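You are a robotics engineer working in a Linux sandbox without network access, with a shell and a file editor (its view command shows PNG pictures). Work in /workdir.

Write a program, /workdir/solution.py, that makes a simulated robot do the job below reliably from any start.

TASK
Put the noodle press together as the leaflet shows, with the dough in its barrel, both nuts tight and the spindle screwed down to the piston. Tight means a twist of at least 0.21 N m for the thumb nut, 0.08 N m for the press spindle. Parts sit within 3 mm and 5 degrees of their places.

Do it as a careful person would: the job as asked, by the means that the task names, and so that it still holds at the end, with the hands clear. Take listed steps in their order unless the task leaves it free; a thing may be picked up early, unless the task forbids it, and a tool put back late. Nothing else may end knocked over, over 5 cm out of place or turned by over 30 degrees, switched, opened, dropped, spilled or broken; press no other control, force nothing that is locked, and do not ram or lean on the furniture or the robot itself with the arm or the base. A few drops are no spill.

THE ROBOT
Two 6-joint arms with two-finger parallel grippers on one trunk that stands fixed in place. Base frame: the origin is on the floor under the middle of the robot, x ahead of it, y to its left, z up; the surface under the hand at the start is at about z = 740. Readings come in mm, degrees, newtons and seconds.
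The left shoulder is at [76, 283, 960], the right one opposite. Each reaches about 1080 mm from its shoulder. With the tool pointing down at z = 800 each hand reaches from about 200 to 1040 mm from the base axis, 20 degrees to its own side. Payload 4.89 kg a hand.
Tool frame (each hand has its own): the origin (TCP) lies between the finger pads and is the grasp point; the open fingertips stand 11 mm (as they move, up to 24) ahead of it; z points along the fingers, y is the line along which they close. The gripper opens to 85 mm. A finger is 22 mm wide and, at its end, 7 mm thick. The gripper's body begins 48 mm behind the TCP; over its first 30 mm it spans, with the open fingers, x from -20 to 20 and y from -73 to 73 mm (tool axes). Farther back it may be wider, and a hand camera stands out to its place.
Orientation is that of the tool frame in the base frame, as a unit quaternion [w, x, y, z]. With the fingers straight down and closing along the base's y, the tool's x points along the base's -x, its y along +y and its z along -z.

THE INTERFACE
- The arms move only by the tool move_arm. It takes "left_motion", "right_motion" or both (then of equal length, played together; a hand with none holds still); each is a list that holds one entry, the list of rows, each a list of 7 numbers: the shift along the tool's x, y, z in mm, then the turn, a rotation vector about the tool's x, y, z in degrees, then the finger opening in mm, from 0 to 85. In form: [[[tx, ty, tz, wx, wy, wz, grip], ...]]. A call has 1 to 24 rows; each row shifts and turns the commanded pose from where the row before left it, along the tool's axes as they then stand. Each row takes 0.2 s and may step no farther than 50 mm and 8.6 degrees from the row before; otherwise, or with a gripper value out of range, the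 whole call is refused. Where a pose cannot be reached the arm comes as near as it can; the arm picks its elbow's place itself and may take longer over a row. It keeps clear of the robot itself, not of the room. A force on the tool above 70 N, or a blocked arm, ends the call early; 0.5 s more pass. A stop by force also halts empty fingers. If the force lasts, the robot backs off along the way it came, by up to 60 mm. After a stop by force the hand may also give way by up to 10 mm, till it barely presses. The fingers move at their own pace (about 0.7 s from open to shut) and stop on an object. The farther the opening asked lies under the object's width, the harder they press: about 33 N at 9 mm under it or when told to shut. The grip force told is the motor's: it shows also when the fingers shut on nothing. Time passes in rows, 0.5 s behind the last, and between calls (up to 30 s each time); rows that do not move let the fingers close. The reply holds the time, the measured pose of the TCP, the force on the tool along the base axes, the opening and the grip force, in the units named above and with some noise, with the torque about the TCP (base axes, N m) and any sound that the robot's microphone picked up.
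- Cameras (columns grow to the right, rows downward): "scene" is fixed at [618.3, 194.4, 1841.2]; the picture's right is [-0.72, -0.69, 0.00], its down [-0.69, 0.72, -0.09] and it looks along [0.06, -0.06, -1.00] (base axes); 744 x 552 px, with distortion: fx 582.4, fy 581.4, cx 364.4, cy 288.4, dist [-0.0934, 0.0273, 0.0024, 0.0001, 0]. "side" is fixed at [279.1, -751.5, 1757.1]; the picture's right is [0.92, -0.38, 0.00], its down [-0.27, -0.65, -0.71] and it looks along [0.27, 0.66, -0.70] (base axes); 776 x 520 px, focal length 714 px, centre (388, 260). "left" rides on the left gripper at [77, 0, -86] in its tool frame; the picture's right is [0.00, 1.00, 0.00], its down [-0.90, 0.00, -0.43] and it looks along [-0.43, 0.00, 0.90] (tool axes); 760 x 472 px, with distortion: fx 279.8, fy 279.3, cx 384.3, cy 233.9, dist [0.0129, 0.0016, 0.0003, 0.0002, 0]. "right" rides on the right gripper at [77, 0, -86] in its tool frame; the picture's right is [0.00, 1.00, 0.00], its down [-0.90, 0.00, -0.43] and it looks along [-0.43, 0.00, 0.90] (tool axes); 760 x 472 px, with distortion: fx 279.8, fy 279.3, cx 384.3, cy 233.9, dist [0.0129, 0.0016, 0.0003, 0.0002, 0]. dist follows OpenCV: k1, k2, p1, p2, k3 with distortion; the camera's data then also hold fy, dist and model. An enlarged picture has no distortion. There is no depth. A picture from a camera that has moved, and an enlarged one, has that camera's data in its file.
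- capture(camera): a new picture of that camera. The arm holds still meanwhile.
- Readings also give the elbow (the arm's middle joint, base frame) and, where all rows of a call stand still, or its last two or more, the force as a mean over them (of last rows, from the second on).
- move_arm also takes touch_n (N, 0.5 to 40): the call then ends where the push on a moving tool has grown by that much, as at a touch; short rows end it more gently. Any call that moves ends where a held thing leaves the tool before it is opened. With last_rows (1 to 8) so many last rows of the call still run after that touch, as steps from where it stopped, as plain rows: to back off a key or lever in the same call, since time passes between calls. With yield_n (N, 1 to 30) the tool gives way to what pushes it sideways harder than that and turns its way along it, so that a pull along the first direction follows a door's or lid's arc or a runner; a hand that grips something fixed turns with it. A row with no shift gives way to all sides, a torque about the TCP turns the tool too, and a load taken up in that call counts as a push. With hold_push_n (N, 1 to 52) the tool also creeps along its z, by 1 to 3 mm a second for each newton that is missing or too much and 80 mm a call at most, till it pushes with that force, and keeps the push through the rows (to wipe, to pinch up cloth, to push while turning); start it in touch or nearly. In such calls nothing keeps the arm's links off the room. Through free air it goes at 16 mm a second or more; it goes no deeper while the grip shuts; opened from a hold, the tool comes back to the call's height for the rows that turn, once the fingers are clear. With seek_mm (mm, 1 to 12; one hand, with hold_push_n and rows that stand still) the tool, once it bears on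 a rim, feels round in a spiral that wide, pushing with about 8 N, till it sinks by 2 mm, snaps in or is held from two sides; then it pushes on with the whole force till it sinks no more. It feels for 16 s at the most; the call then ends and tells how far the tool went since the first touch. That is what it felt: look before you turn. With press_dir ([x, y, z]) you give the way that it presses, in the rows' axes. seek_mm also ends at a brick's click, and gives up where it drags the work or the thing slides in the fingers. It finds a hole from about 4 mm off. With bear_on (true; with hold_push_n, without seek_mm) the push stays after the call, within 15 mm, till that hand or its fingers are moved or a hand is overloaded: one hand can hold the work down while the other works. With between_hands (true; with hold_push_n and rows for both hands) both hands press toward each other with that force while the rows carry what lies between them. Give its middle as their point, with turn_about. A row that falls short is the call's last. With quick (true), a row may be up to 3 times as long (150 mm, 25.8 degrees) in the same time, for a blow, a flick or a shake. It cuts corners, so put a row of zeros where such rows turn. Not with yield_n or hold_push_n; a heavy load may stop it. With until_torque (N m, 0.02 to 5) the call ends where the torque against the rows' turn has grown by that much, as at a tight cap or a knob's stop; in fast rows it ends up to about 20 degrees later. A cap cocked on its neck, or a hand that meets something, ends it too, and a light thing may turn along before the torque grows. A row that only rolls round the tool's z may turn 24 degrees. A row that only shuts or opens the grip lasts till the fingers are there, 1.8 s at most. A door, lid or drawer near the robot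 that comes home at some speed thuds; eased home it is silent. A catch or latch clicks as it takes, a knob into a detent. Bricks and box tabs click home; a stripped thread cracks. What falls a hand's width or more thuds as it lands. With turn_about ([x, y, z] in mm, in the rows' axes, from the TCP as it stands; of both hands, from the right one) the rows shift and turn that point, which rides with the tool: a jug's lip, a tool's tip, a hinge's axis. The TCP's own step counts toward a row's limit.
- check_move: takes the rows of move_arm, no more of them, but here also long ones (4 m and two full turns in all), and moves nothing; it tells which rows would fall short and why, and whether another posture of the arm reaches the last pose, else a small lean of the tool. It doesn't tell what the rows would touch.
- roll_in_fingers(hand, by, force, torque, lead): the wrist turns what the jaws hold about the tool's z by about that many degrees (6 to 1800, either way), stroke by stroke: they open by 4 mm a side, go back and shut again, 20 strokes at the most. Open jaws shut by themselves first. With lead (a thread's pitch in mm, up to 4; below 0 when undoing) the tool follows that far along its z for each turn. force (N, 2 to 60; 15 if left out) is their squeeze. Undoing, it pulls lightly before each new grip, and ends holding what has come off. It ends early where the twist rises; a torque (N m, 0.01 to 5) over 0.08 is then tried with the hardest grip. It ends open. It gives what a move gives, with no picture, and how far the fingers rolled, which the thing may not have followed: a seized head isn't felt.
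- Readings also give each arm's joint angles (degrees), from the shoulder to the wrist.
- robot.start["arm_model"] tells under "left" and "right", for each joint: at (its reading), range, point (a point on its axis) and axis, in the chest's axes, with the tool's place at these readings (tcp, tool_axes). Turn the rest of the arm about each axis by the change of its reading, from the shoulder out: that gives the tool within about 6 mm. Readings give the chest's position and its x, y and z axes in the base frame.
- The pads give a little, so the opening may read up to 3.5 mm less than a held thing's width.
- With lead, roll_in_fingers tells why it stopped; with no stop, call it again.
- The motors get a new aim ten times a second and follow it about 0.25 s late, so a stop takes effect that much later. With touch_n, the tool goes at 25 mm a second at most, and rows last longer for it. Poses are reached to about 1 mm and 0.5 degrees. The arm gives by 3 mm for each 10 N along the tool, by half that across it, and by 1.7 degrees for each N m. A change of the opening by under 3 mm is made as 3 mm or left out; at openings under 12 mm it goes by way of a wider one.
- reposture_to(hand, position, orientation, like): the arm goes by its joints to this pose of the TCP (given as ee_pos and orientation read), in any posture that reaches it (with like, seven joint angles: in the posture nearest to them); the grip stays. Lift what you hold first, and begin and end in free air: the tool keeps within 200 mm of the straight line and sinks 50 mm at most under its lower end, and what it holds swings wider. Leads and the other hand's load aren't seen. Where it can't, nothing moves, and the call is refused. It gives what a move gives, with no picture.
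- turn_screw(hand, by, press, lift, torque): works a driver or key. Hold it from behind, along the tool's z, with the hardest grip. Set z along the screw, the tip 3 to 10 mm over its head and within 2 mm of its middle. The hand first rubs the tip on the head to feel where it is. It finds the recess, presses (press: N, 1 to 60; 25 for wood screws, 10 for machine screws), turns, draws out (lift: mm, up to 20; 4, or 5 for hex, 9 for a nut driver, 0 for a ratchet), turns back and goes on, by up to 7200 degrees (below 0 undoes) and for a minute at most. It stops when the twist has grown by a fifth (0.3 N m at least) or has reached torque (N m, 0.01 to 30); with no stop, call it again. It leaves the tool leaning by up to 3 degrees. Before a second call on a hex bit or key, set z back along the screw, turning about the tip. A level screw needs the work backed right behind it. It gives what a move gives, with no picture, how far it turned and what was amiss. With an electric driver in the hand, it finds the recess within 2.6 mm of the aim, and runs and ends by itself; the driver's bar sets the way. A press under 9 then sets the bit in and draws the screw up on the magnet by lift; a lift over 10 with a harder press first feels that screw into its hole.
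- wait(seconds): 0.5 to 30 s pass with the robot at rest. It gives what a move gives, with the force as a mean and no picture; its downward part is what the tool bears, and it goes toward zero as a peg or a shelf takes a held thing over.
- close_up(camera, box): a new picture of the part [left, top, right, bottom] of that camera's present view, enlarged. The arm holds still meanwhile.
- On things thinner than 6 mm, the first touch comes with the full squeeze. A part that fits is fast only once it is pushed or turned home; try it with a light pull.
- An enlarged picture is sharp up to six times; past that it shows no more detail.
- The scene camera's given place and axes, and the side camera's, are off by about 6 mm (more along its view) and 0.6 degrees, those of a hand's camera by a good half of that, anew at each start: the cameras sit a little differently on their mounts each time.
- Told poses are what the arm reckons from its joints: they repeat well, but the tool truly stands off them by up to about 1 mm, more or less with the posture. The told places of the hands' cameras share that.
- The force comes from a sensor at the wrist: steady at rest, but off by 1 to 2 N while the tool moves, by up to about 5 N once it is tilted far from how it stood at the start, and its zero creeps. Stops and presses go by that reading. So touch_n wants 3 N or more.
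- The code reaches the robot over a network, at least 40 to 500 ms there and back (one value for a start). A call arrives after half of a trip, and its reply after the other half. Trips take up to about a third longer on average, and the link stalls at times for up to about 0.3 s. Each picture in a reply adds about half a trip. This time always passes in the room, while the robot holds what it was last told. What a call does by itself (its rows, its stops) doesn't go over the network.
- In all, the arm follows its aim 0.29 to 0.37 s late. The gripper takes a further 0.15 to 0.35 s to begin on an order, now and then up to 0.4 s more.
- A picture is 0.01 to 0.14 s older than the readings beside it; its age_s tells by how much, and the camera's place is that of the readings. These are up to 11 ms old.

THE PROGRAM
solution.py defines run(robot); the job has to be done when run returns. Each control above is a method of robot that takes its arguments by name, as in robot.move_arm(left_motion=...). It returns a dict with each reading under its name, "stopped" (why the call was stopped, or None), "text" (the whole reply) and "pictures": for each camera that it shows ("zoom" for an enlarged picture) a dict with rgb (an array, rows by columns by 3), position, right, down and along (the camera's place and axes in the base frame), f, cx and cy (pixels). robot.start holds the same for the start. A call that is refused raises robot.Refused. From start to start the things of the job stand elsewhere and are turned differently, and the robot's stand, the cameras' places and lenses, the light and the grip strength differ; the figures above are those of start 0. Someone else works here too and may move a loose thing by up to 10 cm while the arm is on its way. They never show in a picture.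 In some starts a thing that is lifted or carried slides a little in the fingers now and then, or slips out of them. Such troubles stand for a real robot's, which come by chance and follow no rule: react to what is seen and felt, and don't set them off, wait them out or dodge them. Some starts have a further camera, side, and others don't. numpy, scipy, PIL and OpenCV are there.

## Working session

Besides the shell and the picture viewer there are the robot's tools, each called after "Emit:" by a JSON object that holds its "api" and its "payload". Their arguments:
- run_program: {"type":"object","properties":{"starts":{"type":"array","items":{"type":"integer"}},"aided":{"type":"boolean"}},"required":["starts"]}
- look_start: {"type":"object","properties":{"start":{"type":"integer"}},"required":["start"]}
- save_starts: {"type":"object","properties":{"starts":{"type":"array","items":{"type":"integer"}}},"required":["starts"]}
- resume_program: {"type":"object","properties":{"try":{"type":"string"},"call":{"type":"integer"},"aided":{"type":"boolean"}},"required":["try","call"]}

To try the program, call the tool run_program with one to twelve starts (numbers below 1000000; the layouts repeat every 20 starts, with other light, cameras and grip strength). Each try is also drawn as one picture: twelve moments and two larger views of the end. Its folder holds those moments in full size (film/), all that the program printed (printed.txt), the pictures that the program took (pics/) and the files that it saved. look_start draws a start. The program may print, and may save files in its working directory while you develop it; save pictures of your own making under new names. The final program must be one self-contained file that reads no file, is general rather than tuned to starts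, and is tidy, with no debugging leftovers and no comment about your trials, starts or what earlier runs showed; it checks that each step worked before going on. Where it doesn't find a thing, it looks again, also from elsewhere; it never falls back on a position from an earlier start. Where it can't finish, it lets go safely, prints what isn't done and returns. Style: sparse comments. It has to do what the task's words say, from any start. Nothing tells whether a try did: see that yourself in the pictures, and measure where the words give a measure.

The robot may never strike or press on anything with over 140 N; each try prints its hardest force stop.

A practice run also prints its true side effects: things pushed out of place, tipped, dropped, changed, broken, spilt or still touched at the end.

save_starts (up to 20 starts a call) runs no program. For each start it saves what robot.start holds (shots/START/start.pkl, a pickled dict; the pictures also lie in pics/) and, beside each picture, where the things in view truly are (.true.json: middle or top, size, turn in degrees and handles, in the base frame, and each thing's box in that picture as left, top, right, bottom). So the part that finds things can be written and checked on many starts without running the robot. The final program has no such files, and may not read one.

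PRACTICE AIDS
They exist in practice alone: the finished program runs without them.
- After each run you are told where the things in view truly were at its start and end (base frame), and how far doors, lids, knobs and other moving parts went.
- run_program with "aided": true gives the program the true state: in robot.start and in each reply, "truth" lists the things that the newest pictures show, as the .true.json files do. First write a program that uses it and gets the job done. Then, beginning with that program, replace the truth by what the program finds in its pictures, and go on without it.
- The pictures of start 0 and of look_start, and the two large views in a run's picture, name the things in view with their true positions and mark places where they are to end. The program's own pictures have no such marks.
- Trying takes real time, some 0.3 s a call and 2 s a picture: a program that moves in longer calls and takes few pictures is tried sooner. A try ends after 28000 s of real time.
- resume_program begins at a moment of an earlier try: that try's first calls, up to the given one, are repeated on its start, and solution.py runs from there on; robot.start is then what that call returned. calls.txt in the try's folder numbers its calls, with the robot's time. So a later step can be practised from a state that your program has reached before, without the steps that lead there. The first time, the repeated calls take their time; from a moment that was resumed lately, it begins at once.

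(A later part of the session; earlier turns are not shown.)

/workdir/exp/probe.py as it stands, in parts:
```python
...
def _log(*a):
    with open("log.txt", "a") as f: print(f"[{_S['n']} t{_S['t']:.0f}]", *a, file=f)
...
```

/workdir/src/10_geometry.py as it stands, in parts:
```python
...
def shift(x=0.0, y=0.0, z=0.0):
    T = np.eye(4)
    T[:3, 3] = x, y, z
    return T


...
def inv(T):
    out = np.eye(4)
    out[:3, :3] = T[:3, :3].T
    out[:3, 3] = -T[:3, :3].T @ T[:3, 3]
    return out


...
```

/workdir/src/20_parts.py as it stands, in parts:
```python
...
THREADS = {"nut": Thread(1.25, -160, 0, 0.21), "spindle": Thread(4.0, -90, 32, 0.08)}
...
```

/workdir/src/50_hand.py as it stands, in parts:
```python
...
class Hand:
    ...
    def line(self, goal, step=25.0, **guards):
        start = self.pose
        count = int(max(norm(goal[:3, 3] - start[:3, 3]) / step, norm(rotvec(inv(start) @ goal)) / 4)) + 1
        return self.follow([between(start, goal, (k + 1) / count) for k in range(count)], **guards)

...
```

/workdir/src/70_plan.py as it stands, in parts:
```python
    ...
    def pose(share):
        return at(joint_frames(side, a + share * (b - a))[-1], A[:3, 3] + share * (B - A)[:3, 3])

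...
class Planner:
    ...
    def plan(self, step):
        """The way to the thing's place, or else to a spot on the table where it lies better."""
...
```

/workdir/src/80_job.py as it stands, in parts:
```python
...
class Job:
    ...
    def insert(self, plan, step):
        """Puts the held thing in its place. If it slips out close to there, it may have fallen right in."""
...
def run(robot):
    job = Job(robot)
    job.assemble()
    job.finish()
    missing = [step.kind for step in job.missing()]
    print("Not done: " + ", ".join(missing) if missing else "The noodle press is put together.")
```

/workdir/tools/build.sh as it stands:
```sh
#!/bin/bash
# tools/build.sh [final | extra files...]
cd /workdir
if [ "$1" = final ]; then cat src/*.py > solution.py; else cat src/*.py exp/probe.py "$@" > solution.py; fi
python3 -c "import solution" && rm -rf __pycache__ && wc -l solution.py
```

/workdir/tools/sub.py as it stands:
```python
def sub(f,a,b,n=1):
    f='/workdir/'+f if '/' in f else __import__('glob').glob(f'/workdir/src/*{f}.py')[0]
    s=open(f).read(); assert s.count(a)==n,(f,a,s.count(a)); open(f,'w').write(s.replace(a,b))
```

```bash
cd /workdir; cat src/60_world.py; cat exp/probe.py; cat /tmp/sp.py | head -80
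```

```text
# ---------------------------------------------------------------- what is where

CERTAIN, PLAIN, CONVINCING, DOUBTFUL = 0.8, 0.5, 0.42, 0.28
GRID, HANDY, TABLE = 4.0, (560, 0), np.array([700, 1200])
SEARCH_ORDER = ["foot", "holder", "rest", "saucer", "plate", "bar", "dish", "die", "dough", "column", "spindle",
                "tube", "barrel", "piston", "nut"]


def disc(diameter):
    return cv2.getStructuringElement(cv2.MORPH_ELLIPSE, [int(diameter / GRID) | 1] * 2)


def warped(picture, view):
    H = view.lens @ (inv(view.pose) @ picture.pose)[:3, :3] @ np.linalg.inv(picture.lens)
    image = cv2.warpPerspective(cv2.cvtColor(picture.rgb, cv2.COLOR_RGB2RGBA), H, view.size)
    return image[..., :3].copy(), image[..., 3] == 255


def plan_view(eye, corners, scale):
    """A camera at the eye that looks straight down and just takes in the corners."""
    low, high = corners.min(0) - [30, 30, 0], corners.max(0)
    f = scale * (eye[2] - low[2])
    lens = np.array([[f, 0, scale * (high[1] - eye[1])], [0, f, scale * (high[0] - eye[0])], [0, 0, 1]])
    return View(at(DOWN @ turn(z=-90), eye), lens, (scale * (high - low)[1::-1]).astype(int))


def largest(mask):
    return max(cv2.findContours(mask, cv2.RETR_EXTERNAL, cv2.CHAIN_APPROX_NONE)[0], key=cv2.contourArea)


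def table_corners(pictures, grid):
    """Lays the table's outline where the pictures show most of its colour; none of them need show all of it."""
    votes, ahead = np.zeros(grid.shape[:2]), (np.abs(grid[..., :2] - [700, 40]) < [150, 340]).all(2)
    for picture in pictures:
        uv, shown = picture.project(grid), picture.shows(grid.reshape(-1, 3)).reshape(votes.shape)
        picture.table_tone = commonest(sample(picture.tones, uv)[ahead & shown])
        votes += shown * (sample(picture.layer("table"), uv) - 0.5)
    agreement = cv2.blur(votes, np.int32(TABLE[::-1] / GRID), borderType=cv2.BORDER_CONSTANT)
    return grid.reshape(-1, 3)[agreement.argmax()] + lifted(TABLE / 2 * [[-1, -1], [-1, 1], [1, 1], [1, -1]], 0)


def leaflet(cells, eye):
    """Points on the leaflet that hides these cells of the table; it leans back from its near edge."""
    edge = cells[np.unique(cells[:, 1], return_index=True)[1]]
    normal = apply(turn(z=-heading([1, siegelslopes(edge[:, 0], edge[:, 1])[0]])) @ turn(y=-56), UP)
    return eye + (cells - eye) * (np.median((edge - eye) @ normal) + 10) / ((cells - eye) @ normal)[:, None]


class World:
    def __init__(self, link, hands):
        self.link, self.hands, self.height, self.scene_error = link, hands, 740.0, np.eye(4)
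        kinds = [step.kind for step in STEPS] + ["foot", "holder", "rest", "saucer"]
        self.things = [Thing(kind) for kind in sorted(kinds, key=SEARCH_ORDER.index)]
        self.foot, self.holder = self.things[:2]
        self.corners, self.spots, self.clutter, self.walls = None, None, np.empty((0, 3)), []

    def standing(self, *skipped):
        return [thing for thing in self.things if thing.pose is not None and thing not in skipped]

    def press(self):
        return [self.foot] + [thing for thing in self.things if thing.step]

    def mounted(self, step):
        return next((thing for thing in self.things if thing.step == step), None)

    def exposed(self):
        kinds = {part.kind for part in self.press()}
        return [part for part in self.press() if part.kind in KEEPERS and KEEPERS[part.kind] not in kinds]

    def partner(self, hand):
        return self.hands[hand is self.hands[0]]

    def goal(self, step):
        return self.foot.pose @ shift(step.along, 0, step.height)

    def sits(self, pose, step, proud):
        """Whether a part at this pose is in the step's place, or no more than so many mm proud of it."""
        goal, play = seated(step.kind, self.goal(step), pose), 6 if step.kind == "dough" else 3
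        x, y, z = apply(pose - goal, SHAPES[step.kind].middle)
        return np.hypot(x, y) < play and -play < z < proud + play and lean(inv(goal) @ pose) < 1.5 * play

    def mount(self, thing, step):
        goal = self.goal(step)
        if step.kind in THREADS:
            goal = spun(shift(z=np.clip((thing.pose - goal)[2, 3], 0, step.short)) @ goal, thing.pose)
        thing.place(goal)
        thing.step = step

    def perches(self, thing):
        """The spots on the table and on the level faces of the other things."""
        skins = [moved(other.pose, other.shape.skin) for other in self.standing(thing)]
        return np.vstack([self.spots] + [skin[skin[:, 5] > 0.95, :3].round() for skin in skins])

    def inset(self, point):
        return cv2.pointPolygonTest(np.float32(self.corners[:, :2]), point[:2], True)

    def free_spots(self, thing):
        """A few roomy spots on the table within easy reach, the best first."""
        spots = self.spots[::11]
        cloud = np.vstack([other.points[::15] for other in self.standing(thing)] + [self.clutter[::5]])
        rim = [self.inset(spot) for spot in spots]
        room = np.minimum(cKDTree(cloud[:, :2]).query(spots[:, :2])[0], rim) - thing.shape.radius
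        merit = room.clip(max=70) - 0.12 * norm(spots[:, :2] - HANDY, axis=1) - 1000 * (room < 10)
        for _ in range(3):
            yield spots[merit.argmax()]
            merit[norm(spots - spots[merit.argmax()], axis=1) < 120] -= 100

    def look_over(self):
        """Finds all things with the scene camera, and tells whether the press has stayed in its place."""
        picture = self.overhead()
        stayed = self.follow_press(picture)
        self.refresh(picture, self.loose())
        return stayed

    def overhead(self):
        """A sharp picture of the whole table, pieced together from close-ups of the scene camera."""
        wide = developed(self.link.call("capture", camera="scene"))
        grid = np.dstack([*np.mgrid[200:1400:GRID, -900:900:GRID], np.full((300, 450), self.height)])
        if self.corners is None:
            self.corners = table_corners([wide, *(hand.snap() for hand in self.hands)], grid)
        corners = apply(inv(self.scene_error), self.corners)
        view = plan_view(wide.pose[:3, 3], corners, 1.3)
        rough = warped(wide, view)[0]
        rgb = rough.copy()
        uv = wide.project(corners).clip(0, wide.size)
        cuts = np.linspace(uv.min(0), uv.max(0), 4)
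        for i, j in itertools.product(range(3), repeat=2):
            low, high = cuts[[i, j], [0, 1]], cuts[[i + 1, j + 1], [0, 1]]
            tile, inside = warped(self.link.close_up("scene", wide.size, low - 5, high + 5), view)
            if inside.any():
                gain = np.median((rough[inside][::40] + 1.0) / (tile[inside][::40] + 1.0))
                rgb[inside] = (tile[inside] * gain.clip(0.5, 2)).clip(0, 255)
        picture = Picture(rgb, self.scene_error @ view.pose, view.lens)
        picture.table_tone = commonest(picture.tones[::8, ::8].reshape(-1, 3))
        self.map_room(picture, grid)
        return picture

    def map_room(self, picture, grid):
        """Finds the free part of the table, the bulky things on it and the walls beyond its far and left edges."""
        table, uv = np.zeros(grid.shape[:2], np.uint8), picture.project(grid)
        cv2.fillPoly(table, [np.int32((self.corners - grid[0, 0])[:, 1::-1] / GRID)], 1)
        covered = np.uint8(sample(picture.layer("table", 2), uv) < 0.4)
        bulky = cv2.morphologyEx(covered, cv2.MORPH_OPEN, disc(160))
        self.spots = grid[cv2.erode(np.uint8(table > cv2.erode(bulky, disc(60))), disc(24)) > 0]
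        for _ in range(8):
            bulky = cv2.dilate(bulky, None) & cv2.morphologyEx(covered, cv2.MORPH_OPEN, np.ones((17, 17)))
        bulky &= cv2.erode(table, disc(60))
        pale = cv2.morphologyEx(bulky & (sample(picture.layer("light", 2), uv) > 0.5), cv2.MORPH_CLOSE, None)
        sheet = cv2.fillConvexPoly(0 * pale, cv2.convexHull(largest(pale)), 1) if pale.any() else pale
        cells = grid[::2, ::2]
        self.clutter = cells[(bulky > cv2.dilate(sheet, disc(40)))[::2, ::2]] + 70 * UP
        if sheet.sum() > 1500:
            self.clutter = np.vstack([self.clutter, leaflet(cells[sheet[::2, ::2] > 0], picture.pose[:3, 3])])
        picture.backdrop = grid[bulky > 0]
        self.recentre(np.eye(4))

    def recentre(self, error):
        """Corrects all that the scene camera has told."""
        self.scene_error = error @ self.scene_error
        self.corners, self.spots, self.clutter = (apply(error, X) for X in (self.corners, self.spots, self.clutter))
        for thing in self.standing():
            thing.place(error @ thing.pose)
        normals = unit(self.corners - np.roll(self.corners, 1, axis=0))
        self.walls = [(n, (self.corners @ n).max() + 5) for n in normals[normals[:, :2].argmax(0)]]

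    def follow_press(self, picture):
        press, before = self.press(), self.foot.pose
        poses = [found.pose for found in sightings("foot", [UPRIGHT], picture, self.spots, [])]
        if before is not None:
            poses = [before, *(aligned("foot", pose, before) for pose in poses)]
        build = [np.eye(4), *(inv(before) @ part.pose for part in press[1:])]
        fits = [fit([Thing(part.kind, pose @ T) for part, T in zip(press, build)], [picture], [8, 8, 0, 0, 0, 2],
                    finest=0.6) for pose in poses]
        if not fits or fittest(fits).score < DOUBTFUL:
            raise Setback("the foot of the press is not in sight")
        if before is not None and apart(fittest(fits).pose, before) < 4:
            return True
        for part, T in zip(press, build):
            part.place(fittest(fits).pose @ T)
        return False

    def find(self, thing, picture):
        """Looks for a thing all over a picture. One that has strayed may lie any way up, and on top of others."""
        kind, others, attitudes, fits = thing.kind, self.standing(thing), ATTITUDES[thing.kind], []
        spots = self.perches(thing) if thing.strayed else self.spots
        spots = spots[picture.shows(spots)]
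        if picture.gripper:
            spots = spots[norm(spots - picture.pose[:3, 3], axis=1) < 480]
            picture.backdrop = np.vstack(np.linspace(self.clutter, lifted(self.clutter[:, :2], self.height), 6))
        if kind == "column" and self.holder.pose is not None:
            ghosts = [Thing(kind, self.holder.pose @ shift(x, 0, 8)) for x in HOLDER_SOCKETS]
            fits = [fit([ghost], [picture], [1, 1, 0, 0.5, 0.5, 1], others, finest=0.6) for ghost in ghosts
                    if all(norm(ghost.middle - other.middle) > 20 for other in others)]
        for group in ([[attitude] for attitude in attitudes] if thing.strayed else [attitudes[:1], attitudes[1:]]):
            if thing.strayed or not any(found.score > (CONVINCING if kind == "column" else 0.66) for found in fits):
                fits += sightings(kind, group, picture, spots, others)

        def merit(found):
            ghost = Thing(kind, found.pose)
            perched = thing.strayed and ghost.points[:, 2].min() > self.height + 10
            return found.score - 0.05 * perched - 0.15 * sum(norm(ghost.middle - decoy) < 25 for decoy in thing.decoys)

        best = max(fits, key=merit, default=None)
        least = 0.22 if kind == "rest" else CONVINCING
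        thing.place(best.pose if best and merit(best) > least else None)
        thing.strayed |= thing.pose is None

    def refresh(self, picture, things):
        """Follows the things that are in sight, and looks about for those that are not where they were."""
        for thing in things:
            others = self.standing(thing)
            if thing.pose is not None and visibility(picture, thing, others) > 0.4:
                found = fit([thing], [picture], [8, 8, 0, 0, 0, 2], others, finest=0.6)
                thing.place(found.pose if found.score > CONVINCING else None)
                thing.strayed |= thing.pose is None
        for thing in things:
            if thing.pose is None:
                self.find(thing, picture)

    def measure(self, thing, pictures):
        """Finds just how a thing lies. It counts as level unless a slant fits clearly better."""
        kind, others = thing.kind, self.standing(thing)

        def judged(found, doubt):
            ghost = Thing(kind, found.pose)
            hover = min(ghost.points[:, 2].min() - self.height, separation(ghost, others))
            return found._replace(score=found.score - doubt - 0.015 * np.clip(abs(hover) - 2.5, 0, 10))

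        def settled(pose, slant):
            level = refit(Thing(kind, pose), pictures, [5, 5, 2, 0, 0, 3], others)
            slanted = refit(Thing(kind, level.pose), pictures, [4, 4, 5, slant, slant, slant / 2], others)
            return [judged(level, 0), judged(slanted, 0.03)]

        fits = settled(thing.pose, 7)
        if fittest(fits).score < CERTAIN:
            spots = self.perches(thing)
            spots = spots[norm(spots[:, :2] - thing.middle[:2], axis=1) < 25 + thing.shape.radius / 2]
            for picture in pictures:
                for found in sightings(kind, ATTITUDES[kind], picture, spots, others, count=5)[:3]:
                    fits += settled(found.pose, 12)
            for _ in range(2):
                fits += settled(fittest(fits).pose, 12)[1:]
        found = fittest(fits)
        if found.score < PLAIN or found.worst < DOUBTFUL:
            thing.decoys.append(thing.middle)
            thing.lose()
            raise Setback("it is not where it seemed to be")
        thing.place(found.pose)

    def loose(self):
        return [thing for thing in self.things[1:] if not thing.step
                and not any(hand.load and hand.load.thing is thing for hand in self.hands)]

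    def snap(self, hand, points=None, margin=0.0):
        picture = hand.snap(points, margin)
        spots = self.spots[::7][picture.shows(self.spots[::7])]
        spots = spots[::len(spots) // 300 + 1]
        spots = spots[picture.shows(spots, self.standing())]
        if len(spots) > 40:
            hand.table_tones.append(commonest(sample(picture.tones, picture.project(spots)[None])[0]))
            picture.table_tone = hand.table_tone
        return picture

    def watch(self, hand, thing):
        """Pictures of a thing at the press from both hands, each set right by how the press appears in it."""
        press = [part for part in self.press() if part is not thing]
        points = np.vstack([part.points for part in (thing, *press)])
        pictures = [self.snap(camera, points, 8) for camera in (hand, self.partner(hand))]
        for picture, leeway in zip(pictures, (1, 2)):
            picture.gripper = pictures[0].gripper
            found = fit(press, [picture], [leeway, leeway, leeway / 2, 0, 0, 0], [thing])
            if found.score < DOUBTFUL:
                raise Setback("the press is not where it was")
            picture.pose = self.foot.pose @ inv(found.pose) @ picture.pose
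        return pictures

    def at_seat(self, thing, step, proud, pictures):
        """The pose in which a part appears in its place or stuck near it, or None if it is not seen there."""
        press = [part for part in self.press() if part is not thing]
        home = Thing(thing.kind, shift(z=proud) @ seated(thing.kind, self.goal(step), thing.pose))
        found = refit(home, pictures, [1, 1, 1.5, 0.7, 0.7, 3], press)
        stuck = refit(thing, pictures, [3, 3, 6, 4, 4, 8], press)
        if stuck.score > found.score + 0.04 and separation(Thing(thing.kind, stuck.pose), press) > -4:
            found = stuck
        in_sight = max(visibility(picture, Thing(thing.kind, found.pose), press) for picture in pictures) > 0.15
        # A bare column looks much like a tube.
        return found.pose if in_sight and found.score > (0.55 if thing.kind == "tube" else 0.45) else None

    def gaps(self, hand, tool, opening, skipped=None, other_tool=None):
        """How far the gripper and the arm are from each obstacle, in mm."""
        centres, radii = link_balls(hand.side, posture(hand.side, tool))
        other = self.partner(hand)
        planes = [(-UP, -self.height), *self.walls]
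        gaps = [limit - gripper_reach(tool, opening, n) for n, limit in planes]
        arm = [limit - (centres @ n + radii)[LINK_BALLS[:, 4] > 0].max() for n, limit in planes]
        ours, theirs = bulk(hand.side, tool), bulk(other.side, other.pose if other_tool is None else other_tool)
        arm.append((cdist(ours[:, :3], theirs[:, :3]) - ours[:, 3:] - theirs[:, 3]).min())
        arm.append(gripper_gap(tool, opening, centres[LINK_BALLS[:, 4] < 2], 60))
        arm.append(box_gap(*BODY, ours[12:, :3], ours[12:, 3]))
        middle = apply(tool, [0, 0, -60])
        clouds = [thing.points for thing in self.standing(skipped)
                  if norm(thing.middle - middle) < thing.shape.radius + 400]
        for cloud in clouds + [self.clutter[norm(self.clutter - middle, axis=1) < 400]]:
            if len(cloud):
                if norm(cloud[::5] - middle, axis=1).min() < 160:
                    gaps.append(gripper_gap(tool, opening, cloud))
                low = centres[:, 2] - radii < cloud[:, 2].max() + FAR
                arm.append((cdist(centres[low], cloud[::3]) - radii[low, None]).min(initial=FAR))
        return np.array(gaps + [2 * min(arm) - 15])

    def load_gap(self, shape, pose):
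        clouds = [thing.points for thing in self.standing()] + [self.clutter]
        return min(apply(pose, shape.points)[:, 2].min() - self.height,
                   box_gap(shape.low[None], shape.high[None], apply(inv(pose), np.vstack(clouds)[::2])))


def bulk(side, tool):
    """Balls round a whole arm and its gripper."""
    return np.vstack([np.column_stack(link_balls(side, posture(side, tool))),
                      [*apply(tool, [15, 0, -65]), 105]])


def visibility(view, thing, others):
    face = apply(thing.pose, thing.shape.face(apply(inv(thing.pose), view.pose[:3, 3]), 60)[:, :3])
    return view.shows(face, others).sum() / max(len(face), 1)


# ---- development probe (not part of the final program)
import pickle as _pk, time as _tm, os as _os, sys as _sys, traceback as _tb
np.set_printoptions(precision=1, suppress=True, linewidth=200)
_S = {"t": 0, "n": 0, "pic": 0, "fit": 0, "truth": {}, "job": None}
def _log(*a):
    with open("log.txt", "a") as f: print(f"[{_S['n']} t{_S['t']:.0f}]", *a, file=f)
def _dump(name, o):
    with open(name, "ab") as f: _pk.dump(o, f)
_call = Link.call
def _c(self, control, **k):
    _S["n"] += 1
    r = _call(self, control, **k)
    _S["t"] = r.get("t", _S["t"])
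    if r.get("truth"):
        _S["truth"] = r["truth"]
    if control == "move_arm":
        a = "left" if "left_motion" in k else "right"
        g = {x: v for x, v in k.items() if "motion" not in x}
        fr = [f.name for f in _tb.extract_stack()[:-1] if f.name not in ("<genexpr>", "run", "follow", "g")][-3:]
        _log("   mv", a[0], ">".join(fr), len(k[a + "_motion"][0]), g or "", r[a + "_ee_pos"], "F", r[a + "_wrist_force"], "Mz", r[a + "_moment"][2], "w", r[a + "_grip_width"], r[a + "_gripper_force"], ("STOP " + r["stopped"][:110]) if r["stopped"] else "")
        odd = [l for l in r["text"].split("\n") if not l.startswith(("left_", "right_", "chest", "t:", "stopped in", "left joints allow", "right joints allow")) and l.strip()]
        if odd: _log("   txt", " | ".join(odd)[:300])
    return r
Link.call = _c
def _pid(p):
    if not hasattr(p, "id"):
        p.id = _S["pic"] = _S["pic"] + 1
        _dump("pictures.pkl", (p.id, cv2.imencode(".jpg", p.rgb[..., ::-1], [cv2.IMWRITE_JPEG_QUALITY, 97, cv2.IMWRITE_JPEG_SAMPLING_FACTOR, cv2.IMWRITE_JPEG_SAMPLING_FACTOR_444])[1], _S["truth"]))
    return dict(id=p.id, pose=p.pose, lens=p.lens, gripper=p.gripper, tone=p.table_tone)
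_NAMES = {"bar": "bridge bar", "plate": "cradle plate", "column": "column", "foot": "press foot", "dough": "dough roll"}
def _err(kind, pose):
    m = apply(pose, SHAPES[kind].middle)
    e = [m - t["centre"] for t in _S["truth"] if "centre" in t and (t["name"] == _NAMES[kind] if kind in _NAMES else kind in t["name"])]
    return f"err {min(e, key=norm)}" if e else ""
_fit = fit
def fit(things, pictures, leeway, others=(), axes=np.eye(4), finest=0.25):
    t0 = _tm.process_time()
    r = _fit(things, pictures, leeway, others, axes, finest)
    names = [f.name for f in _tb.extract_stack()[:-1] if f.name not in ("g", "<listcomp>", "<genexpr>")]
    if "sightings" in names and finest == 1.0: return r
    _S["fit"] += 1
    who = ">".join(names[-2:])
    _dump("fits.pkl", dict(n=_S["fit"], who=who, things=[(t.kind, t.pose) for t in things], pictures=[_pid(p) for p in pictures], leeway=leeway, others=[(t.kind, t.pose) for t in others], axes=axes, finest=finest, result=tuple(r)))
    d = r.pose @ inv(things[0].pose)
    _log("  fit" if not (names[-1] == "refit" and finest > .5) and "sightings" not in names else "   rough", _S["fit"], who, things[0].kind, f"{r.score:.2f}/{r.worst:.2f}", "d", apply(d, things[0].middle) - things[0].middle, "at", r.pose[:3, 3], f"lean {lean(r.pose):.1f}", _err(things[0].kind, r.pose), f"{_tm.process_time() - t0:.1f}s")
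    return r
def _wrap(cls, name, before=None, after=None):
    f = getattr(cls, name)
    def g(*a, **k):
        if before: before(*a, **k)
        r = f(*a, **k)
        if after: after(r, *a, **k)
        return r
    setattr(cls, name, g)
def _state(j, tag):
    w = j.world
    _dump("states.pkl", dict(tag=tag, n=_S["n"], things=[(t.kind, t.pose, t.step and tuple(t.step)) for t in w.things], corners=w.corners, spots=None if w.spots is None else w.spots.astype(np.float16), clutter=w.clutter.astype(np.float16), walls=w.walls,
          hands=[dict(side=h.side, pose=h.pose, opening=h.opening, mount=h.mount, load=h.load and (w.things.index(h.load.thing), h.load.grip, h.load.width)) for h in j.hands]))
_wrap(Job, "__init__", after=lambda r, j, robot: _S.update(job=j))
_wrap(Job, "advance", lambda j, step, whim: _log("STEP", step.kind, step.along, "try", whim))
_wrap(Job, "pick", lambda j, p, t, rise: _log(" PICK", t.kind, p.hand.side, f"cost {p.cost:.1f} tilt {180 - lean(p.tool):.0f}/{180 - lean(p.goal @ p.grip):.0f} width {p.width} open {p.opening}/{p.release} {"HANDOVER " * bool(p.sequel)}final {p.final}"))
_wrap(Job, "calibrate", after=lambda r, j: _log(" CAL", j.world.foot.pose[:3, 3], heading(j.world.foot.pose[:, 0]).round(2), [((inv(MOUNT) @ h.mount)[:3, 3], rotvec(inv(MOUNT) @ h.mount) * 10, h.bias) for h in j.hands]))
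_wrap(World, "overhead", after=lambda r, w: _log(" OVERHEAD", _pid(r)["id"]))
def _sb(self, *a):
    Exception.__init__(self, *a); _log("SETBACK", *a)
    if _S["job"]: _state(_S["job"], a[0])
Setback.__init__ = _sb
def _guard(name):
    f = getattr(Job, name)
    def g(*a, **k):
        try: return f(*a, **k)
        except Setback: raise
        except Exception:
            _log("SETBACK ERROR", _tb.format_exc()[-900:]); raise
    setattr(Job, name, g)
_guard("advance"); _guard("survey")
_wrap(Hand, "squeeze", after=lambda r, h: _log("NOTE squeeze", round(r, 2), "ask", h.opening, "w", h.width))
import sys; sys.path.insert(0,'/workdir/tools')
from replay import *
import os
if not os.path.exists('/tmp/spcases.pkl'):
    C=[]
    for d in sorted(glob.glob('/workdir/runs/0[23]*_start*/fits.pkl')):
        name=d.split('/')[-2]
        if name[:3] not in('021','022','024','030','032','033'): continue
        R=Run(name); prev=None; first=True
        for n in sorted(R.fits):
            f=R.fits[n]
            if f['who'].endswith('>pick'): first=True
            if f['who']=='line_up>refit' and prev=='line_up>watch' and f['things'][0][0]=='spindle' and first:
                first=False; th,ps,lee,ot,ax,_=R.args(n)
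                tr=[u['centre'] for u in R.truth[f['pictures'][0]['id']] if 'spindle' in u['name']]
                if tr: C.append((name,n,f,[R.jpg[p['id']] for p in f['pictures']],tr[0]))
            prev=f['who']
    pickle.dump(C,open('/tmp/spcases.pkl','wb'))
C=pickle.load(open('/tmp/spcases.pkl','rb')); rest=SHAPES['spindle'].solids[1:]
def pic(d,j):
    p=Picture(np.ascontiguousarray(cv2.imdecode(j,1)[...,::-1]),d['pose'],d['lens'],d['gripper']); p.table_tone=d['tone']; return p
def test(tag,solids,verbose=False):
    SHAPES['spindle']=Shape(*solids,*rest); E=[];S=[]
    for name,n,f,J,tr in C:
        ps=[pic(d,j) for d,j in zip(f['pictures'],J)]; g=Thing(*f['things'][0]); ot=[Thing(*t) for t in f['others']]; ax=f['axes']
        a=refit(g,ps,[1.5,.7,1.5,.7,1.5,.7],ot,ax); b=refit(g,ps,[7,1.5,7,*6*np.abs((inv(g.pose)@ax)[2,:3])+[2,10,3]],ot,ax)
        if b.score>a.score+.02: a=b
        E.append(apply(a.pose,g.shape.middle)-tr); S.append(a.score)
        if verbose and norm(E[-1][:2])>1: print(name,n,E[-1],a.score,a is b)
    e=norm(np.array(E)[:,:2],axis=1); print(tag,len(e),'score',np.mean(S).round(3),'err',e.mean().round(2),np.sort(e)[-5:],flush=True)
if __name__=='__main__':
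    for r in map(float,sys.argv[1:]): test(r,[rod('steel',r,0,66,1.2*(r>6))])
```

```bash
cd /workdir; cat tools/attempts.py; python3 tools/attempts.py 20 | head -30; cat tools/L.sh
```

```text
import glob,re,sys,collections
A=collections.defaultdict(list)
for f in sorted(glob.glob('/workdir/runs/0*_start*/log.txt')):
    name=f.split('/')[-2]
    if int(name[:3])<int(sys.argv[1]): continue
    cur=None
    for l in open(f):
        if ' PICK ' in l or 'STEP' in l or 'SETBACK' in l:
            if cur and cur[1]: A[cur[0]].append((cur[1],name,cur[2]))
            cur=[l.split('PICK ')[1].split()[0],0,re.search(r'cost \S+ tilt \S+',l).group(0)[5:]] if 'PICK' in l else None
        elif cur and "{'touch_n': 5}" in l and 'take_hold' not in l: cur[1]+=1
        elif cur and 'confirm>' in l:
            if cur[1]: A[cur[0]].append((cur[1],name,cur[2]))
            cur=None
for k,v in A.items(): print(k,dict(collections.Counter(n for n,*_ in v)),[x for x in v if x[0]>1])
dish {1: 38} []
column {1: 73, 2: 1} [(2, '033_start211', '8.5 tilt 30/60')]
plate {1: 36} []
die {1: 35} []
barrel {1: 42} []
dough {1: 33} []
piston {1: 33} []
tube {1: 66} []
bar {1: 32} []
nut {1: 62, 2: 2, 4: 1} [(2, '020_start55', '4.2 tilt 0/0'), (2, '023_start42', '8.1 tilt 15/15'), (4, '024_start66', '11.2 tilt 15/75')]
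spindle {1: 26, 3: 2, 2: 1, 4: 3} [(3, '021_start52', '6.8 tilt 19/70'), (2, '022_start40', '6.7 tilt 20/70'), (4, '030_start105', '6.3 tilt 20/70'), (3, '032_start209', '8.3 tilt 8/90'), (4, '033_start201', '11.7 tilt 2/90'), (4, '033_start212', '8.4 tilt 36/55')]
L () 
{ 
    awk -v a=$2 -v b=$3 '{n=substr($1,2)+0} n>=a&&n<=b' runs/$1/log.txt | grep -v "rough\|stops so far" | cut -c1-${4:-165}
}
```

```bash
cd /workdir; for r in 030_start105 033_start201; do echo == $r; awk '/PICK spindle/{f=1} f' runs/$r/log.txt | grep -v "rough\|stops so far" | grep "line_up>refit\|touch_n': 5\|SETBACK\|PICK" | cut -c1-175 | head -24; done
```

```text
== 030_start105
[700 t1192]  PICK spindle left cost 6.3 tilt 20/70 width 14 open 32/32 final True
[711 t1226]   fit 460 line_up>refit spindle 0.53/0.56 d [ 0.2  0.1 -0. ] at [565.2 109.2 968.8] lean 2.6 err [2.1 0.4 0.9] 0.1s
[711 t1226]   fit 462 line_up>refit spindle 0.53/0.56 d [ 0.  0. -0.] at [565.2 109.2 968.8] lean 2.6 err [2.2 0.4 0.9] 0.1s
[714 t1229]   fit 466 line_up>refit spindle 0.53/0.55 d [-0. -0.  0.] at [560.4 109.5 969.3] lean 0.2 err [ 1.5 -0.4  0.4] 0.1s
[714 t1229]   fit 468 line_up>refit spindle 0.53/0.55 d [-0. -0.  0.] at [560.4 109.5 969.3] lean 0.2 err [ 1.5 -0.4  0.5] 0.1s
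[717 t1234]    mv l lower>feel>line 4 {'touch_n': 5} [543.4, 109.3, 995.8] F [0.7, -0.8, -1.2] Mz 0.08 w 13.7 25.8 STOP stopped in row 4 (left hand): the force on the tool cha
[720 t1236]   fit 472 line_up>refit spindle 0.53/0.56 d [ 0.   0.1 -0. ] at [560.7 110.  967.8] lean 0.1 err [ 1.6  0.1 -0. ] 0.1s
[720 t1236]   fit 474 line_up>refit spindle 0.53/0.56 d [ 0.1  0.1 -0. ] at [560.7 110.  967.8] lean 0.1 err [ 1.6  0.  -0. ] 0.1s
[723 t1241]    mv l lower>feel>line 4 {'touch_n': 5} [543.3, 110.0, 996.1] F [-0.4, -1.2, -0.8] Mz 0.08 w 13.7 25.7 STOP stopped in row 4 (left hand): the force on the tool ch
[726 t1242]   fit 478 line_up>refit spindle 0.54/0.56 d [-0.   0.   0.1] at [560.8 110.2 968.4] lean 0.2 err [1.7 0.1 0.5] 0.1s
[726 t1242]   fit 480 line_up>refit spindle 0.45/0.44 d [ 0.1 -0.1  0. ] at [560.8 110.3 967.9] lean 0.3 err [1.9 0.1 0.1] 0.1s
[729 t1248]    mv l lower>feel>line 4 {'touch_n': 5} [542.8, 109.4, 996.2] F [0.0, -0.1, -1.2] Mz 0.0 w 13.7 26.0 STOP stopped in row 4 (left hand): the force on the tool chan
[732 t1250]   fit 484 line_up>refit spindle 0.54/0.56 d [ 0. -0. -0.] at [560.3 109.7 968.4] lean 0.5 err [ 1.7 -0.3  0.6] 0.1s
[732 t1250]   fit 486 line_up>refit spindle 0.54/0.56 d [ 0. -0.  0.] at [560.3 109.7 968.4] lean 0.5 err [ 1.7 -0.3  0.6] 0.1s
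[735 t1255]    mv l lower>feel>line 4 {'touch_n': 5} [543.3, 109.5, 994.9] F [-0.6, -0.5, -2.0] Mz 0.02 w 13.7 25.5 STOP stopped in row 4 (left hand): the force on the tool ch
[745 t1278]    mv l take_hold>feel>line 12 {'touch_n': 5} [560.5, 110.8, 1020.2] F [0.2, -0.6, -0.1] Mz 0.01 w 42.0 0.1 
[752 t1291]    mv l take_hold>feel>line 6 {'touch_n': 5} [560.3, 110.1, 1020.7] F [0.0, 0.6, 0.0] Mz 0.01 w 41.6 0.1 
[759 t1304]    mv l take_hold>feel>line 6 {'touch_n': 5} [560.2, 110.2, 1019.5] F [0.1, 0.4, 0.2] Mz 0.03 w 42.0 0.0 
[766 t1318]    mv l take_hold>feel>line 6 {'touch_n': 5} [560.5, 110.3, 1020.5] F [-0.3, 0.3, -0.3] Mz 0.02 w 42.0 0.1 
[773 t1330]    mv l take_hold>feel>line 6 {'touch_n': 5} [559.3, 110.3, 1020.6] F [0.7, -0.2, -0.8] Mz 0.02 w 42.0 0.1 
[781 t1344]    mv l take_hold>feel>line 6 {'touch_n': 5} [560.0, 110.3, 1020.3] F [-0.3, 0.3, 0.3] Mz 0.0 w 42.0 0.1 
[788 t1358]    mv l take_hold>feel>line 6 {'touch_n': 5} [559.6, 111.3, 1019.9] F [-0.1, 0.5, -0.1] Mz 0.01 w 42.0 0.1 
[796 t1372]    mv l take_hold>feel>line 6 {'touch_n': 5} [560.3, 110.5, 1020.7] F [-0.1, 0.0, 0.4] Mz 0.0 w 42.0 0.1 
[803 t1385]    mv l take_hold>feel>line 7 {'touch_n': 5} [559.2, 109.9, 1020.4] F [-0.1, 0.0, 0.0] Mz 0.01 w 42.0 0.1 
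== 033_start201
[832 t1885]  PICK spindle left cost 11.7 tilt 2/90 width 14 open 32/32 final True
[846 t1928]   fit 782 line_up>refit spindle 0.54/0.61 d [ 0.1 -0.1  0.1] at [659.2 156.1 969.3] lean 1.1 err [ 2.1 -0.9  0.4] 0.1s
[846 t1928]   fit 784 line_up>refit spindle 0.58/0.58 d [-0.4 -0.2 -0. ] at [664.  155.6 969.3] lean 2.8 err [ 3.8 -0.9  0.4] 0.1s
[849 t1932]   fit 788 line_up>refit spindle 0.56/0.58 d [-0.3 -0.1 -0. ] at [661.  160.3 968.6] lean 0.4 err [ 4.7 -0.8 -0.3] 0.1s
[849 t1932]   fit 790 line_up>refit spindle 0.56/0.58 d [-0.7 -0.3 -0.1] at [661.  160.3 968.6] lean 0.4 err [ 4.7 -0.8 -0.3] 0.1s
[852 t1940]    mv l feel>line>_c2 4 {'touch_n': 5} [641.4, 120.4, 1022.7] F [-0.2, -6.5, -1.5] Mz 0.94 w 14.8 22.5 STOP stopped in row 4 (left hand): the force on the tool cha
[855 t1942]   fit 794 line_up>refit spindle 0.56/0.58 d [-0.1 -0.2 -0.1] at [660.7 160.5 969.7] lean 0.4 err [ 4.8 -0.8 -0.2] 0.1s
[855 t1942]   fit 796 line_up>refit spindle 0.57/0.57 d [ 0.  -0.2  0.4] at [654.1 161.8 970.1] lean 4.8 err [ 1.8 -0.2  0.1] 0.1s
[858 t1950]    mv l feel>line>_c2 4 {'touch_n': 5} [640.1, 120.4, 1023.0] F [-0.9, -6.8, -0.8] Mz 0.95 w 14.8 22.3 STOP stopped in row 4 (left hand): the force on the tool cha
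[861 t1952]   fit 800 line_up>refit spindle 0.57/0.61 d [ 0.  -0.1  0. ] at [661.  159.9 969.3] lean 1.1 err [ 5.1 -1.   0.5] 0.1s
[861 t1952]   fit 802 line_up>refit spindle 0.58/0.58 d [-0.5 -0.3  0.6] at [652.7 161.1 969.5] lean 4.7 err [ 1.4 -0.5  0.5] 0.1s
[864 t1959]    mv l feel>line>_c2 4 {'touch_n': 5} [640.3, 120.7, 1023.3] F [-1.2, -6.2, -1.3] Mz 0.92 w 14.8 22.7 STOP stopped in row 4 (left hand): the force on the tool cha
[867 t1961]   fit 806 line_up>refit spindle 0.58/0.60 d [-0.1  0.   0. ] at [659.2 160.7 968.7] lean 0.5 err [ 4.4 -0.6 -0.1] 0.1s
[867 t1961]   fit 808 line_up>refit spindle 0.52/0.54 d [ 0.3 -0.2 -0.1] at [665.3 158.6 968.4] lean 1.8 err [ 8.9 -2.1 -0.4] 0.1s
[871 t1971]    mv l feel>line>_c2 4 {'touch_n': 5} [639.8, 120.6, 1023.3] F [-0.9, -6.7, -1.4] Mz 0.95 w 14.8 22.4 STOP stopped in row 4 (left hand): the force on the tool cha
[872 t1972] SETBACK it does not go in
[901 t2032]  PICK spindle right cost 7.5 tilt 35/55 width 14 open 32/32 final True
[912 t2072]   fit 869 line_up>refit spindle 0.58/0.39 d [0. 0. 0.] at [657.5 158.9 970.5] lean 2.1 err [-0.1 -0.   0.6] 0.1s
[912 t2072]   fit 871 line_up>refit spindle 0.58/0.38 d [-0.1  0.1  0. ] at [657.4 158.9 970.5] lean 2.4 err [-0.   0.   0.6] 0.1s
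[915 t2079]    mv r feel>line>_c2 4 {'touch_n': 5} [648.6, 147.2, 991.0] F [-0.9, 3.4, 4.0] Mz -0.36 w 13.7 22.5 
[924 t2105]    mv l feel>line>_c2 13 {'touch_n': 5} [659.8, 159.8, 1021.0] F [0.1, -0.3, 0.1] Mz 0.05 w 42.0 0.2 
[931 t2121]    mv l feel>line>_c2 6 {'touch_n': 5} [659.6, 159.5, 1020.5] F [0.1, -0.1, 0.0] Mz 0.05 w 42.0 0.0 
[938 t2137]    mv l feel>line>_c2 6 {'touch_n': 5} [659.2, 159.6, 1020.4] F [0.0, -0.1, -0.1] Mz 0.06 w 42.0 0.0 
[945 t2152]    mv l feel>line>_c2 6 {'touch_n': 5} [659.3, 159.6, 1019.7] F [-0.1, 0.0, 0.2] Mz 0.06 w 42.0 0.1 
```

```bash
cd /workdir; cp -r src old/src_ctx7; python3 - <<'E'
import sys; sys.path.insert(0,'tools')
from sub import sub
sub('hand','''    def grip(self, opening):
''','''    def pressing(self, force):
        return {"hold_push_n": force, "press_dir": (-self.pose[2, :3]).tolist()}

    def seek(self):
        self.run([np.zeros(6)] * 4, seek_mm=6, **self.pressing(8))

    def grip(self, opening):
''')
sub('job','''            downward = (-hand.pose[2, :3]).tolist()
            hand.line(plan.goal @ inv(thing.pose) @ hand.pose, 4.0, hold_push_n=7, press_dir=downward)
''','''            hand.line(plan.goal @ inv(thing.pose) @ hand.pose, 4.0, **hand.pressing(7))
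''')
sub('job','''            left = hand.pose[2, 3] - height
            if left < 2.5''','''            if hand.pose[2, 3] - height > depth - 3 and hand.load.thing.kind in THREADS:
                hand.seek()
            left = hand.pose[2, 3] - height
            if left < 2.5''')
E
cat > exp/offaim.py <<'E'


# ---- dev: aim the screwed parts off on purpose
_lu = Job.line_up
_rng = np.random.default_rng()
def _off(self, hand, goal):
    tool = _lu(self, hand, goal)
    if hand.load.thing.kind in THREADS and not getattr(hand.load.thing, "spoilt", False):
        hand.load.thing.spoilt = True
        a, r = _rng.uniform(0, 6.28), _rng.uniform(3, 4.5)
        _log("NOTE offaim", round(r * np.cos(a), 1), round(r * np.sin(a), 1))
        tool = shift(r * np.cos(a), r * np.sin(a)) @ tool
    return tool
Job.line_up = _off
E
tools/build.sh exp/offaim.py
```

```text
2045 solution.py
```

Emit:
{"api": "run_program", "payload": {"starts": [210,13,43,201], "aided": true}}

```text
start 210: the program ran to its end; ended at 1322 s after 674 calls; force stops 0; side effects: none; picture: runs/034_start210/film.png
truly, at the start (base frame, mm): steel dish middle [610.0, -376.0, 755.0], turned -111.0 degrees; column middle [830.0, 386.0, 847.0], turned -91.0 degrees; spacer tube middle [803.0, -252.0, 787.0], turned -72.0 degrees; column middle [830.0, 331.0, 847.0], turned -91.0 degrees; spacer tube middle [855.0, -316.0, 787.0], turned -58.0 degrees; cradle plate middle [579.0, 238.0, 760.0], turned -116.0 degrees; bridge bar middle [704.0, 243.0, 765.0], turned 76.0 degrees; brass die middle [588.0, -193.0, 750.0], turned 80.0 degrees; barrel middle [807.0, -190.0, 771.0], turned -156.0 degrees; dough roll middle [737.0, -335.0, 769.0], turned -80.0 degrees; piston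 middle [610.0, -15.0, 758.0], turned 36.0 degrees; thumb nut middle [661.0, -104.0, 748.0], turned -168.0 degrees; thumb nut middle [868.0, -374.0, 748.0], turned -20.0 degrees; press spindle middle [890.0, 241.0, 754.0], turned 100.0 degrees; plate rest middle [618.0, 219.0, 748.0], turned -116.0 degrees; saucer middle [737.0, -335.0, 746.0], turned -80.0 degrees
truly, at the end (base frame, mm): steel dish middle [760.0, 9.0, 769.0], turned -66.0 degrees; column middle [760.0, -56.0, 853.0], turned -92.0 degrees; spacer tube middle [760.0, -56.0, 875.0], turned -117.0 degrees; column middle [760.0, 76.0, 853.0], turned -92.0 degrees; spacer tube middle [760.0, 76.0, 875.0], turned -92.0 degrees; cradle plate middle [760.0, 10.0, 824.0], turned -90.0 degrees; bridge bar middle [760.0, 10.0, 933.0], turned 90.0 degrees; brass die middle [761.0, 11.0, 830.0], turned 126.0 degrees; barrel middle [761.0, 10.0, 863.0], turned -170.0 degrees; dough roll middle [759.0, 10.0, 857.0], turned -8.0 degrees; piston middle [761.0, 10.0, 900.0], turned -7.0 degrees; thumb nut middle [760.0, 76.0, 942.0], turned 110.0 degrees; thumb nut middle [760.0, -56.0, 942.0], turned 30.0 degrees; press spindle middle [760.0, 10.0, 964.0], turned 166.0 degrees
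dish: it is not where it seemed to be
The noodle press is put together.

start 13: the program ran to its end; ended at 1300 s after 679 calls; force stops 0; side effects: none; picture: runs/034_start13/film.png
truly, at the start (base frame, mm): steel dish middle [407.0, -456.0, 755.0], turned -149.0 degrees; column middle [624.0, 386.0, 847.0], turned -90.0 degrees; spacer tube middle [565.0, -226.0, 787.0], turned -117.0 degrees; column middle [624.0, 331.0, 847.0], turned -90.0 degrees; spacer tube middle [766.0, -225.0, 787.0], turned -109.0 degrees; cradle plate middle [432.0, 282.0, 760.0], turned -61.0 degrees; bridge bar middle [446.0, 95.0, 751.0], turned -88.0 degrees; brass die middle [350.0, -13.0, 750.0], turned -144.0 degrees; barrel middle [606.0, -150.0, 771.0], turned -152.0 degrees; dough roll middle [561.0, -359.0, 769.0], turned -81.0 degrees; piston middle [510.0, -223.0, 758.0], turned 115.0 degrees; thumb nut middle [430.0, -192.0, 748.0], turned -51.0 degrees; thumb nut middle [431.0, -320.0, 748.0], turned 123.0 degrees; press spindle middle [680.0, 390.0, 754.0], turned -106.0 degrees; saucer middle [561.0, -359.0, 746.0], turned -81.0 degrees; press foot middle [560.0, 10.0, 759.0], turned -90.0 degrees
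truly, at the end (base frame, mm): steel dish middle [560.0, 10.0, 769.0], turned -60.0 degrees; column middle [560.0, -56.0, 853.0], turned -92.0 degrees; spacer tube middle [560.0, -55.0, 875.0], turned -72.0 degrees; column middle [560.0, 76.0, 853.0], turned -92.0 degrees; spacer tube middle [560.0, 76.0, 875.0], turned -112.0 degrees; cradle plate middle [560.0, 10.0, 824.0], turned -90.0 degrees; bridge bar middle [560.0, 11.0, 933.0], turned -90.0 degrees; brass die middle [561.0, 11.0, 830.0], turned -99.0 degrees; barrel middle [561.0, 11.0, 863.0], turned -123.0 degrees; dough roll middle [561.0, 12.0, 857.0], turned -4.0 degrees; piston middle [560.0, 11.0, 900.0], turned 161.0 degrees; thumb nut middle [560.0, 76.0, 942.0], turned -152.0 degrees; thumb nut middle [560.0, -56.0, 942.0], turned 174.0 degrees; press spindle middle [560.0, 11.0, 964.0], turned 161.0 degrees; plate rest middle [470.0, 303.0, 748.0], turned -61.0 degrees
die: the die is not where it was
The noodle press is put together.

start 43: the program ran to its end; ended at 1209 s after 653 calls; force stops 0; side effects: none; picture: runs/034_start43/film.png
truly, at the start (base frame, mm): steel dish middle [736.0, -51.0, 755.0], turned -78.0 degrees; column middle [767.0, 462.0, 847.0], turned -90.0 degrees; spacer tube middle [624.0, -124.0, 787.0], turned -93.0 degrees; column middle [767.0, 407.0, 847.0], turned -90.0 degrees; spacer tube middle [817.0, -151.0, 787.0], turned -99.0 degrees; cradle plate middle [491.0, 424.0, 760.0], turned -88.0 degrees; bridge bar middle [584.0, 428.0, 767.0], turned -88.0 degrees; brass die middle [892.0, -175.0, 750.0], turned -93.0 degrees; barrel middle [479.0, -176.0, 771.0], turned -101.0 degrees; dough roll middle [634.0, -232.0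, 769.0], turned -61.0 degrees; piston middle [788.0, 99.0, 758.0], turned -136.0 degrees; thumb nut middle [624.0, 18.0, 748.0], turned 179.0 degrees; thumb nut middle [748.0, -199.0, 748.0], turned 88.0 degrees; press spindle middle [647.0, 594.0, 754.0], turned -108.0 degrees; plate rest middle [534.0, 426.0, 748.0], turned -88.0 degrees; saucer middle [634.0, -232.0, 746.0], turned -61.0 degrees
truly, at the end (base frame, mm): steel dish middle [659.0, 161.0, 769.0], turned -34.0 degrees; column middle [660.0, 94.0, 853.0], turned -92.0 degrees; spacer tube middle [660.0, 94.0, 875.0], turned -36.0 degrees; column middle [660.0, 226.0, 853.0], turned -92.0 degrees; spacer tube middle [660.0, 226.0, 875.0], turned -169.0 degrees; cradle plate middle [660.0, 160.0, 824.0], turned -90.0 degrees; bridge bar middle [660.0, 160.0, 933.0], turned -90.0 degrees; brass die middle [661.0, 161.0, 830.0], turned -174.0 degrees; barrel middle [660.0, 160.0, 863.0], turned -60.0 degrees; dough roll middle [661.0, 160.0, 857.0], turned -135.0 degrees; piston middle [660.0, 161.0, 900.0], turned -106.0 degrees; thumb nut middle [660.0, 226.0, 942.0], turned 146.0 degrees; thumb nut middle [660.0, 94.0, 942.0], turned 1.0 degrees; press spindle middle [660.0, 160.0, 964.0], turned 62.0 degrees
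The noodle press is put together.

start 201: the program ran to its end; ended at 1664 s after 725 calls; force stops 0; side effects: none; picture: runs/034_start201/film.png
truly, at the start (base frame, mm): steel dish middle [517.0, 16.0, 755.0], turned -146.0 degrees; column middle [822.0, 494.0, 847.0], turned -91.0 degrees; spacer tube middle [812.0, -100.0, 787.0], turned -51.0 degrees; column middle [821.0, 439.0, 847.0], turned -91.0 degrees; spacer tube middle [856.0, -147.0, 787.0], turned -109.0 degrees; cradle plate middle [640.0, 462.0, 760.0], turned -93.0 degrees; bridge bar middle [453.0, 436.0, 751.0], turned -74.0 degrees; brass die middle [536.0, 184.0, 750.0], turned -140.0 degrees; barrel middle [718.0, -2.0, 771.0], turned -88.0 degrees; dough roll middle [631.0, -204.0, 769.0], turned -78.0 degrees; piston middle [631.0, -55.0, 758.0], turned -70.0 degrees; thumb nut middle [501.0, -243.0, 748.0], turned -20.0 degrees; thumb nut middle [658.0, -325.0, 748.0], turned 149.0 degrees; press spindle middle [797.0, 184.0, 754.0], turned -85.0 degrees; saucer middle [631.0, -204.0, 746.0], turned -78.0 degrees; plate rest middle [683.0, 460.0, 748.0], turned -93.0 degrees
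truly, at the end (base frame, mm): steel dish middle [660.0, 160.0, 769.0], turned -117.0 degrees; column middle [660.0, 94.0, 853.0], turned -92.0 degrees; spacer tube middle [660.0, 94.0, 875.0], turned -112.0 degrees; column middle [660.0, 226.0, 853.0], turned -92.0 degrees; spacer tube middle [660.0, 226.0, 875.0], turned -47.0 degrees; cradle plate middle [660.0, 160.0, 824.0], turned -90.0 degrees; bridge bar middle [660.0, 160.0, 933.0], turned -90.0 degrees; brass die middle [660.0, 160.0, 830.0], turned -172.0 degrees; barrel middle [661.0, 160.0, 863.0], turned -118.0 degrees; dough roll middle [661.0, 159.0, 857.0], turned -9.0 degrees; piston middle [661.0, 160.0, 900.0], turned -25.0 degrees; thumb nut middle [660.0, 226.0, 942.0], turned -152.0 degrees; thumb nut middle [660.0, 94.0, 942.0], turned -136.0 degrees; press spindle middle [660.0, 160.0, 964.0], turned -92.0 degrees
piston: it slipped out of the fingers
The noodle press is put together.
```

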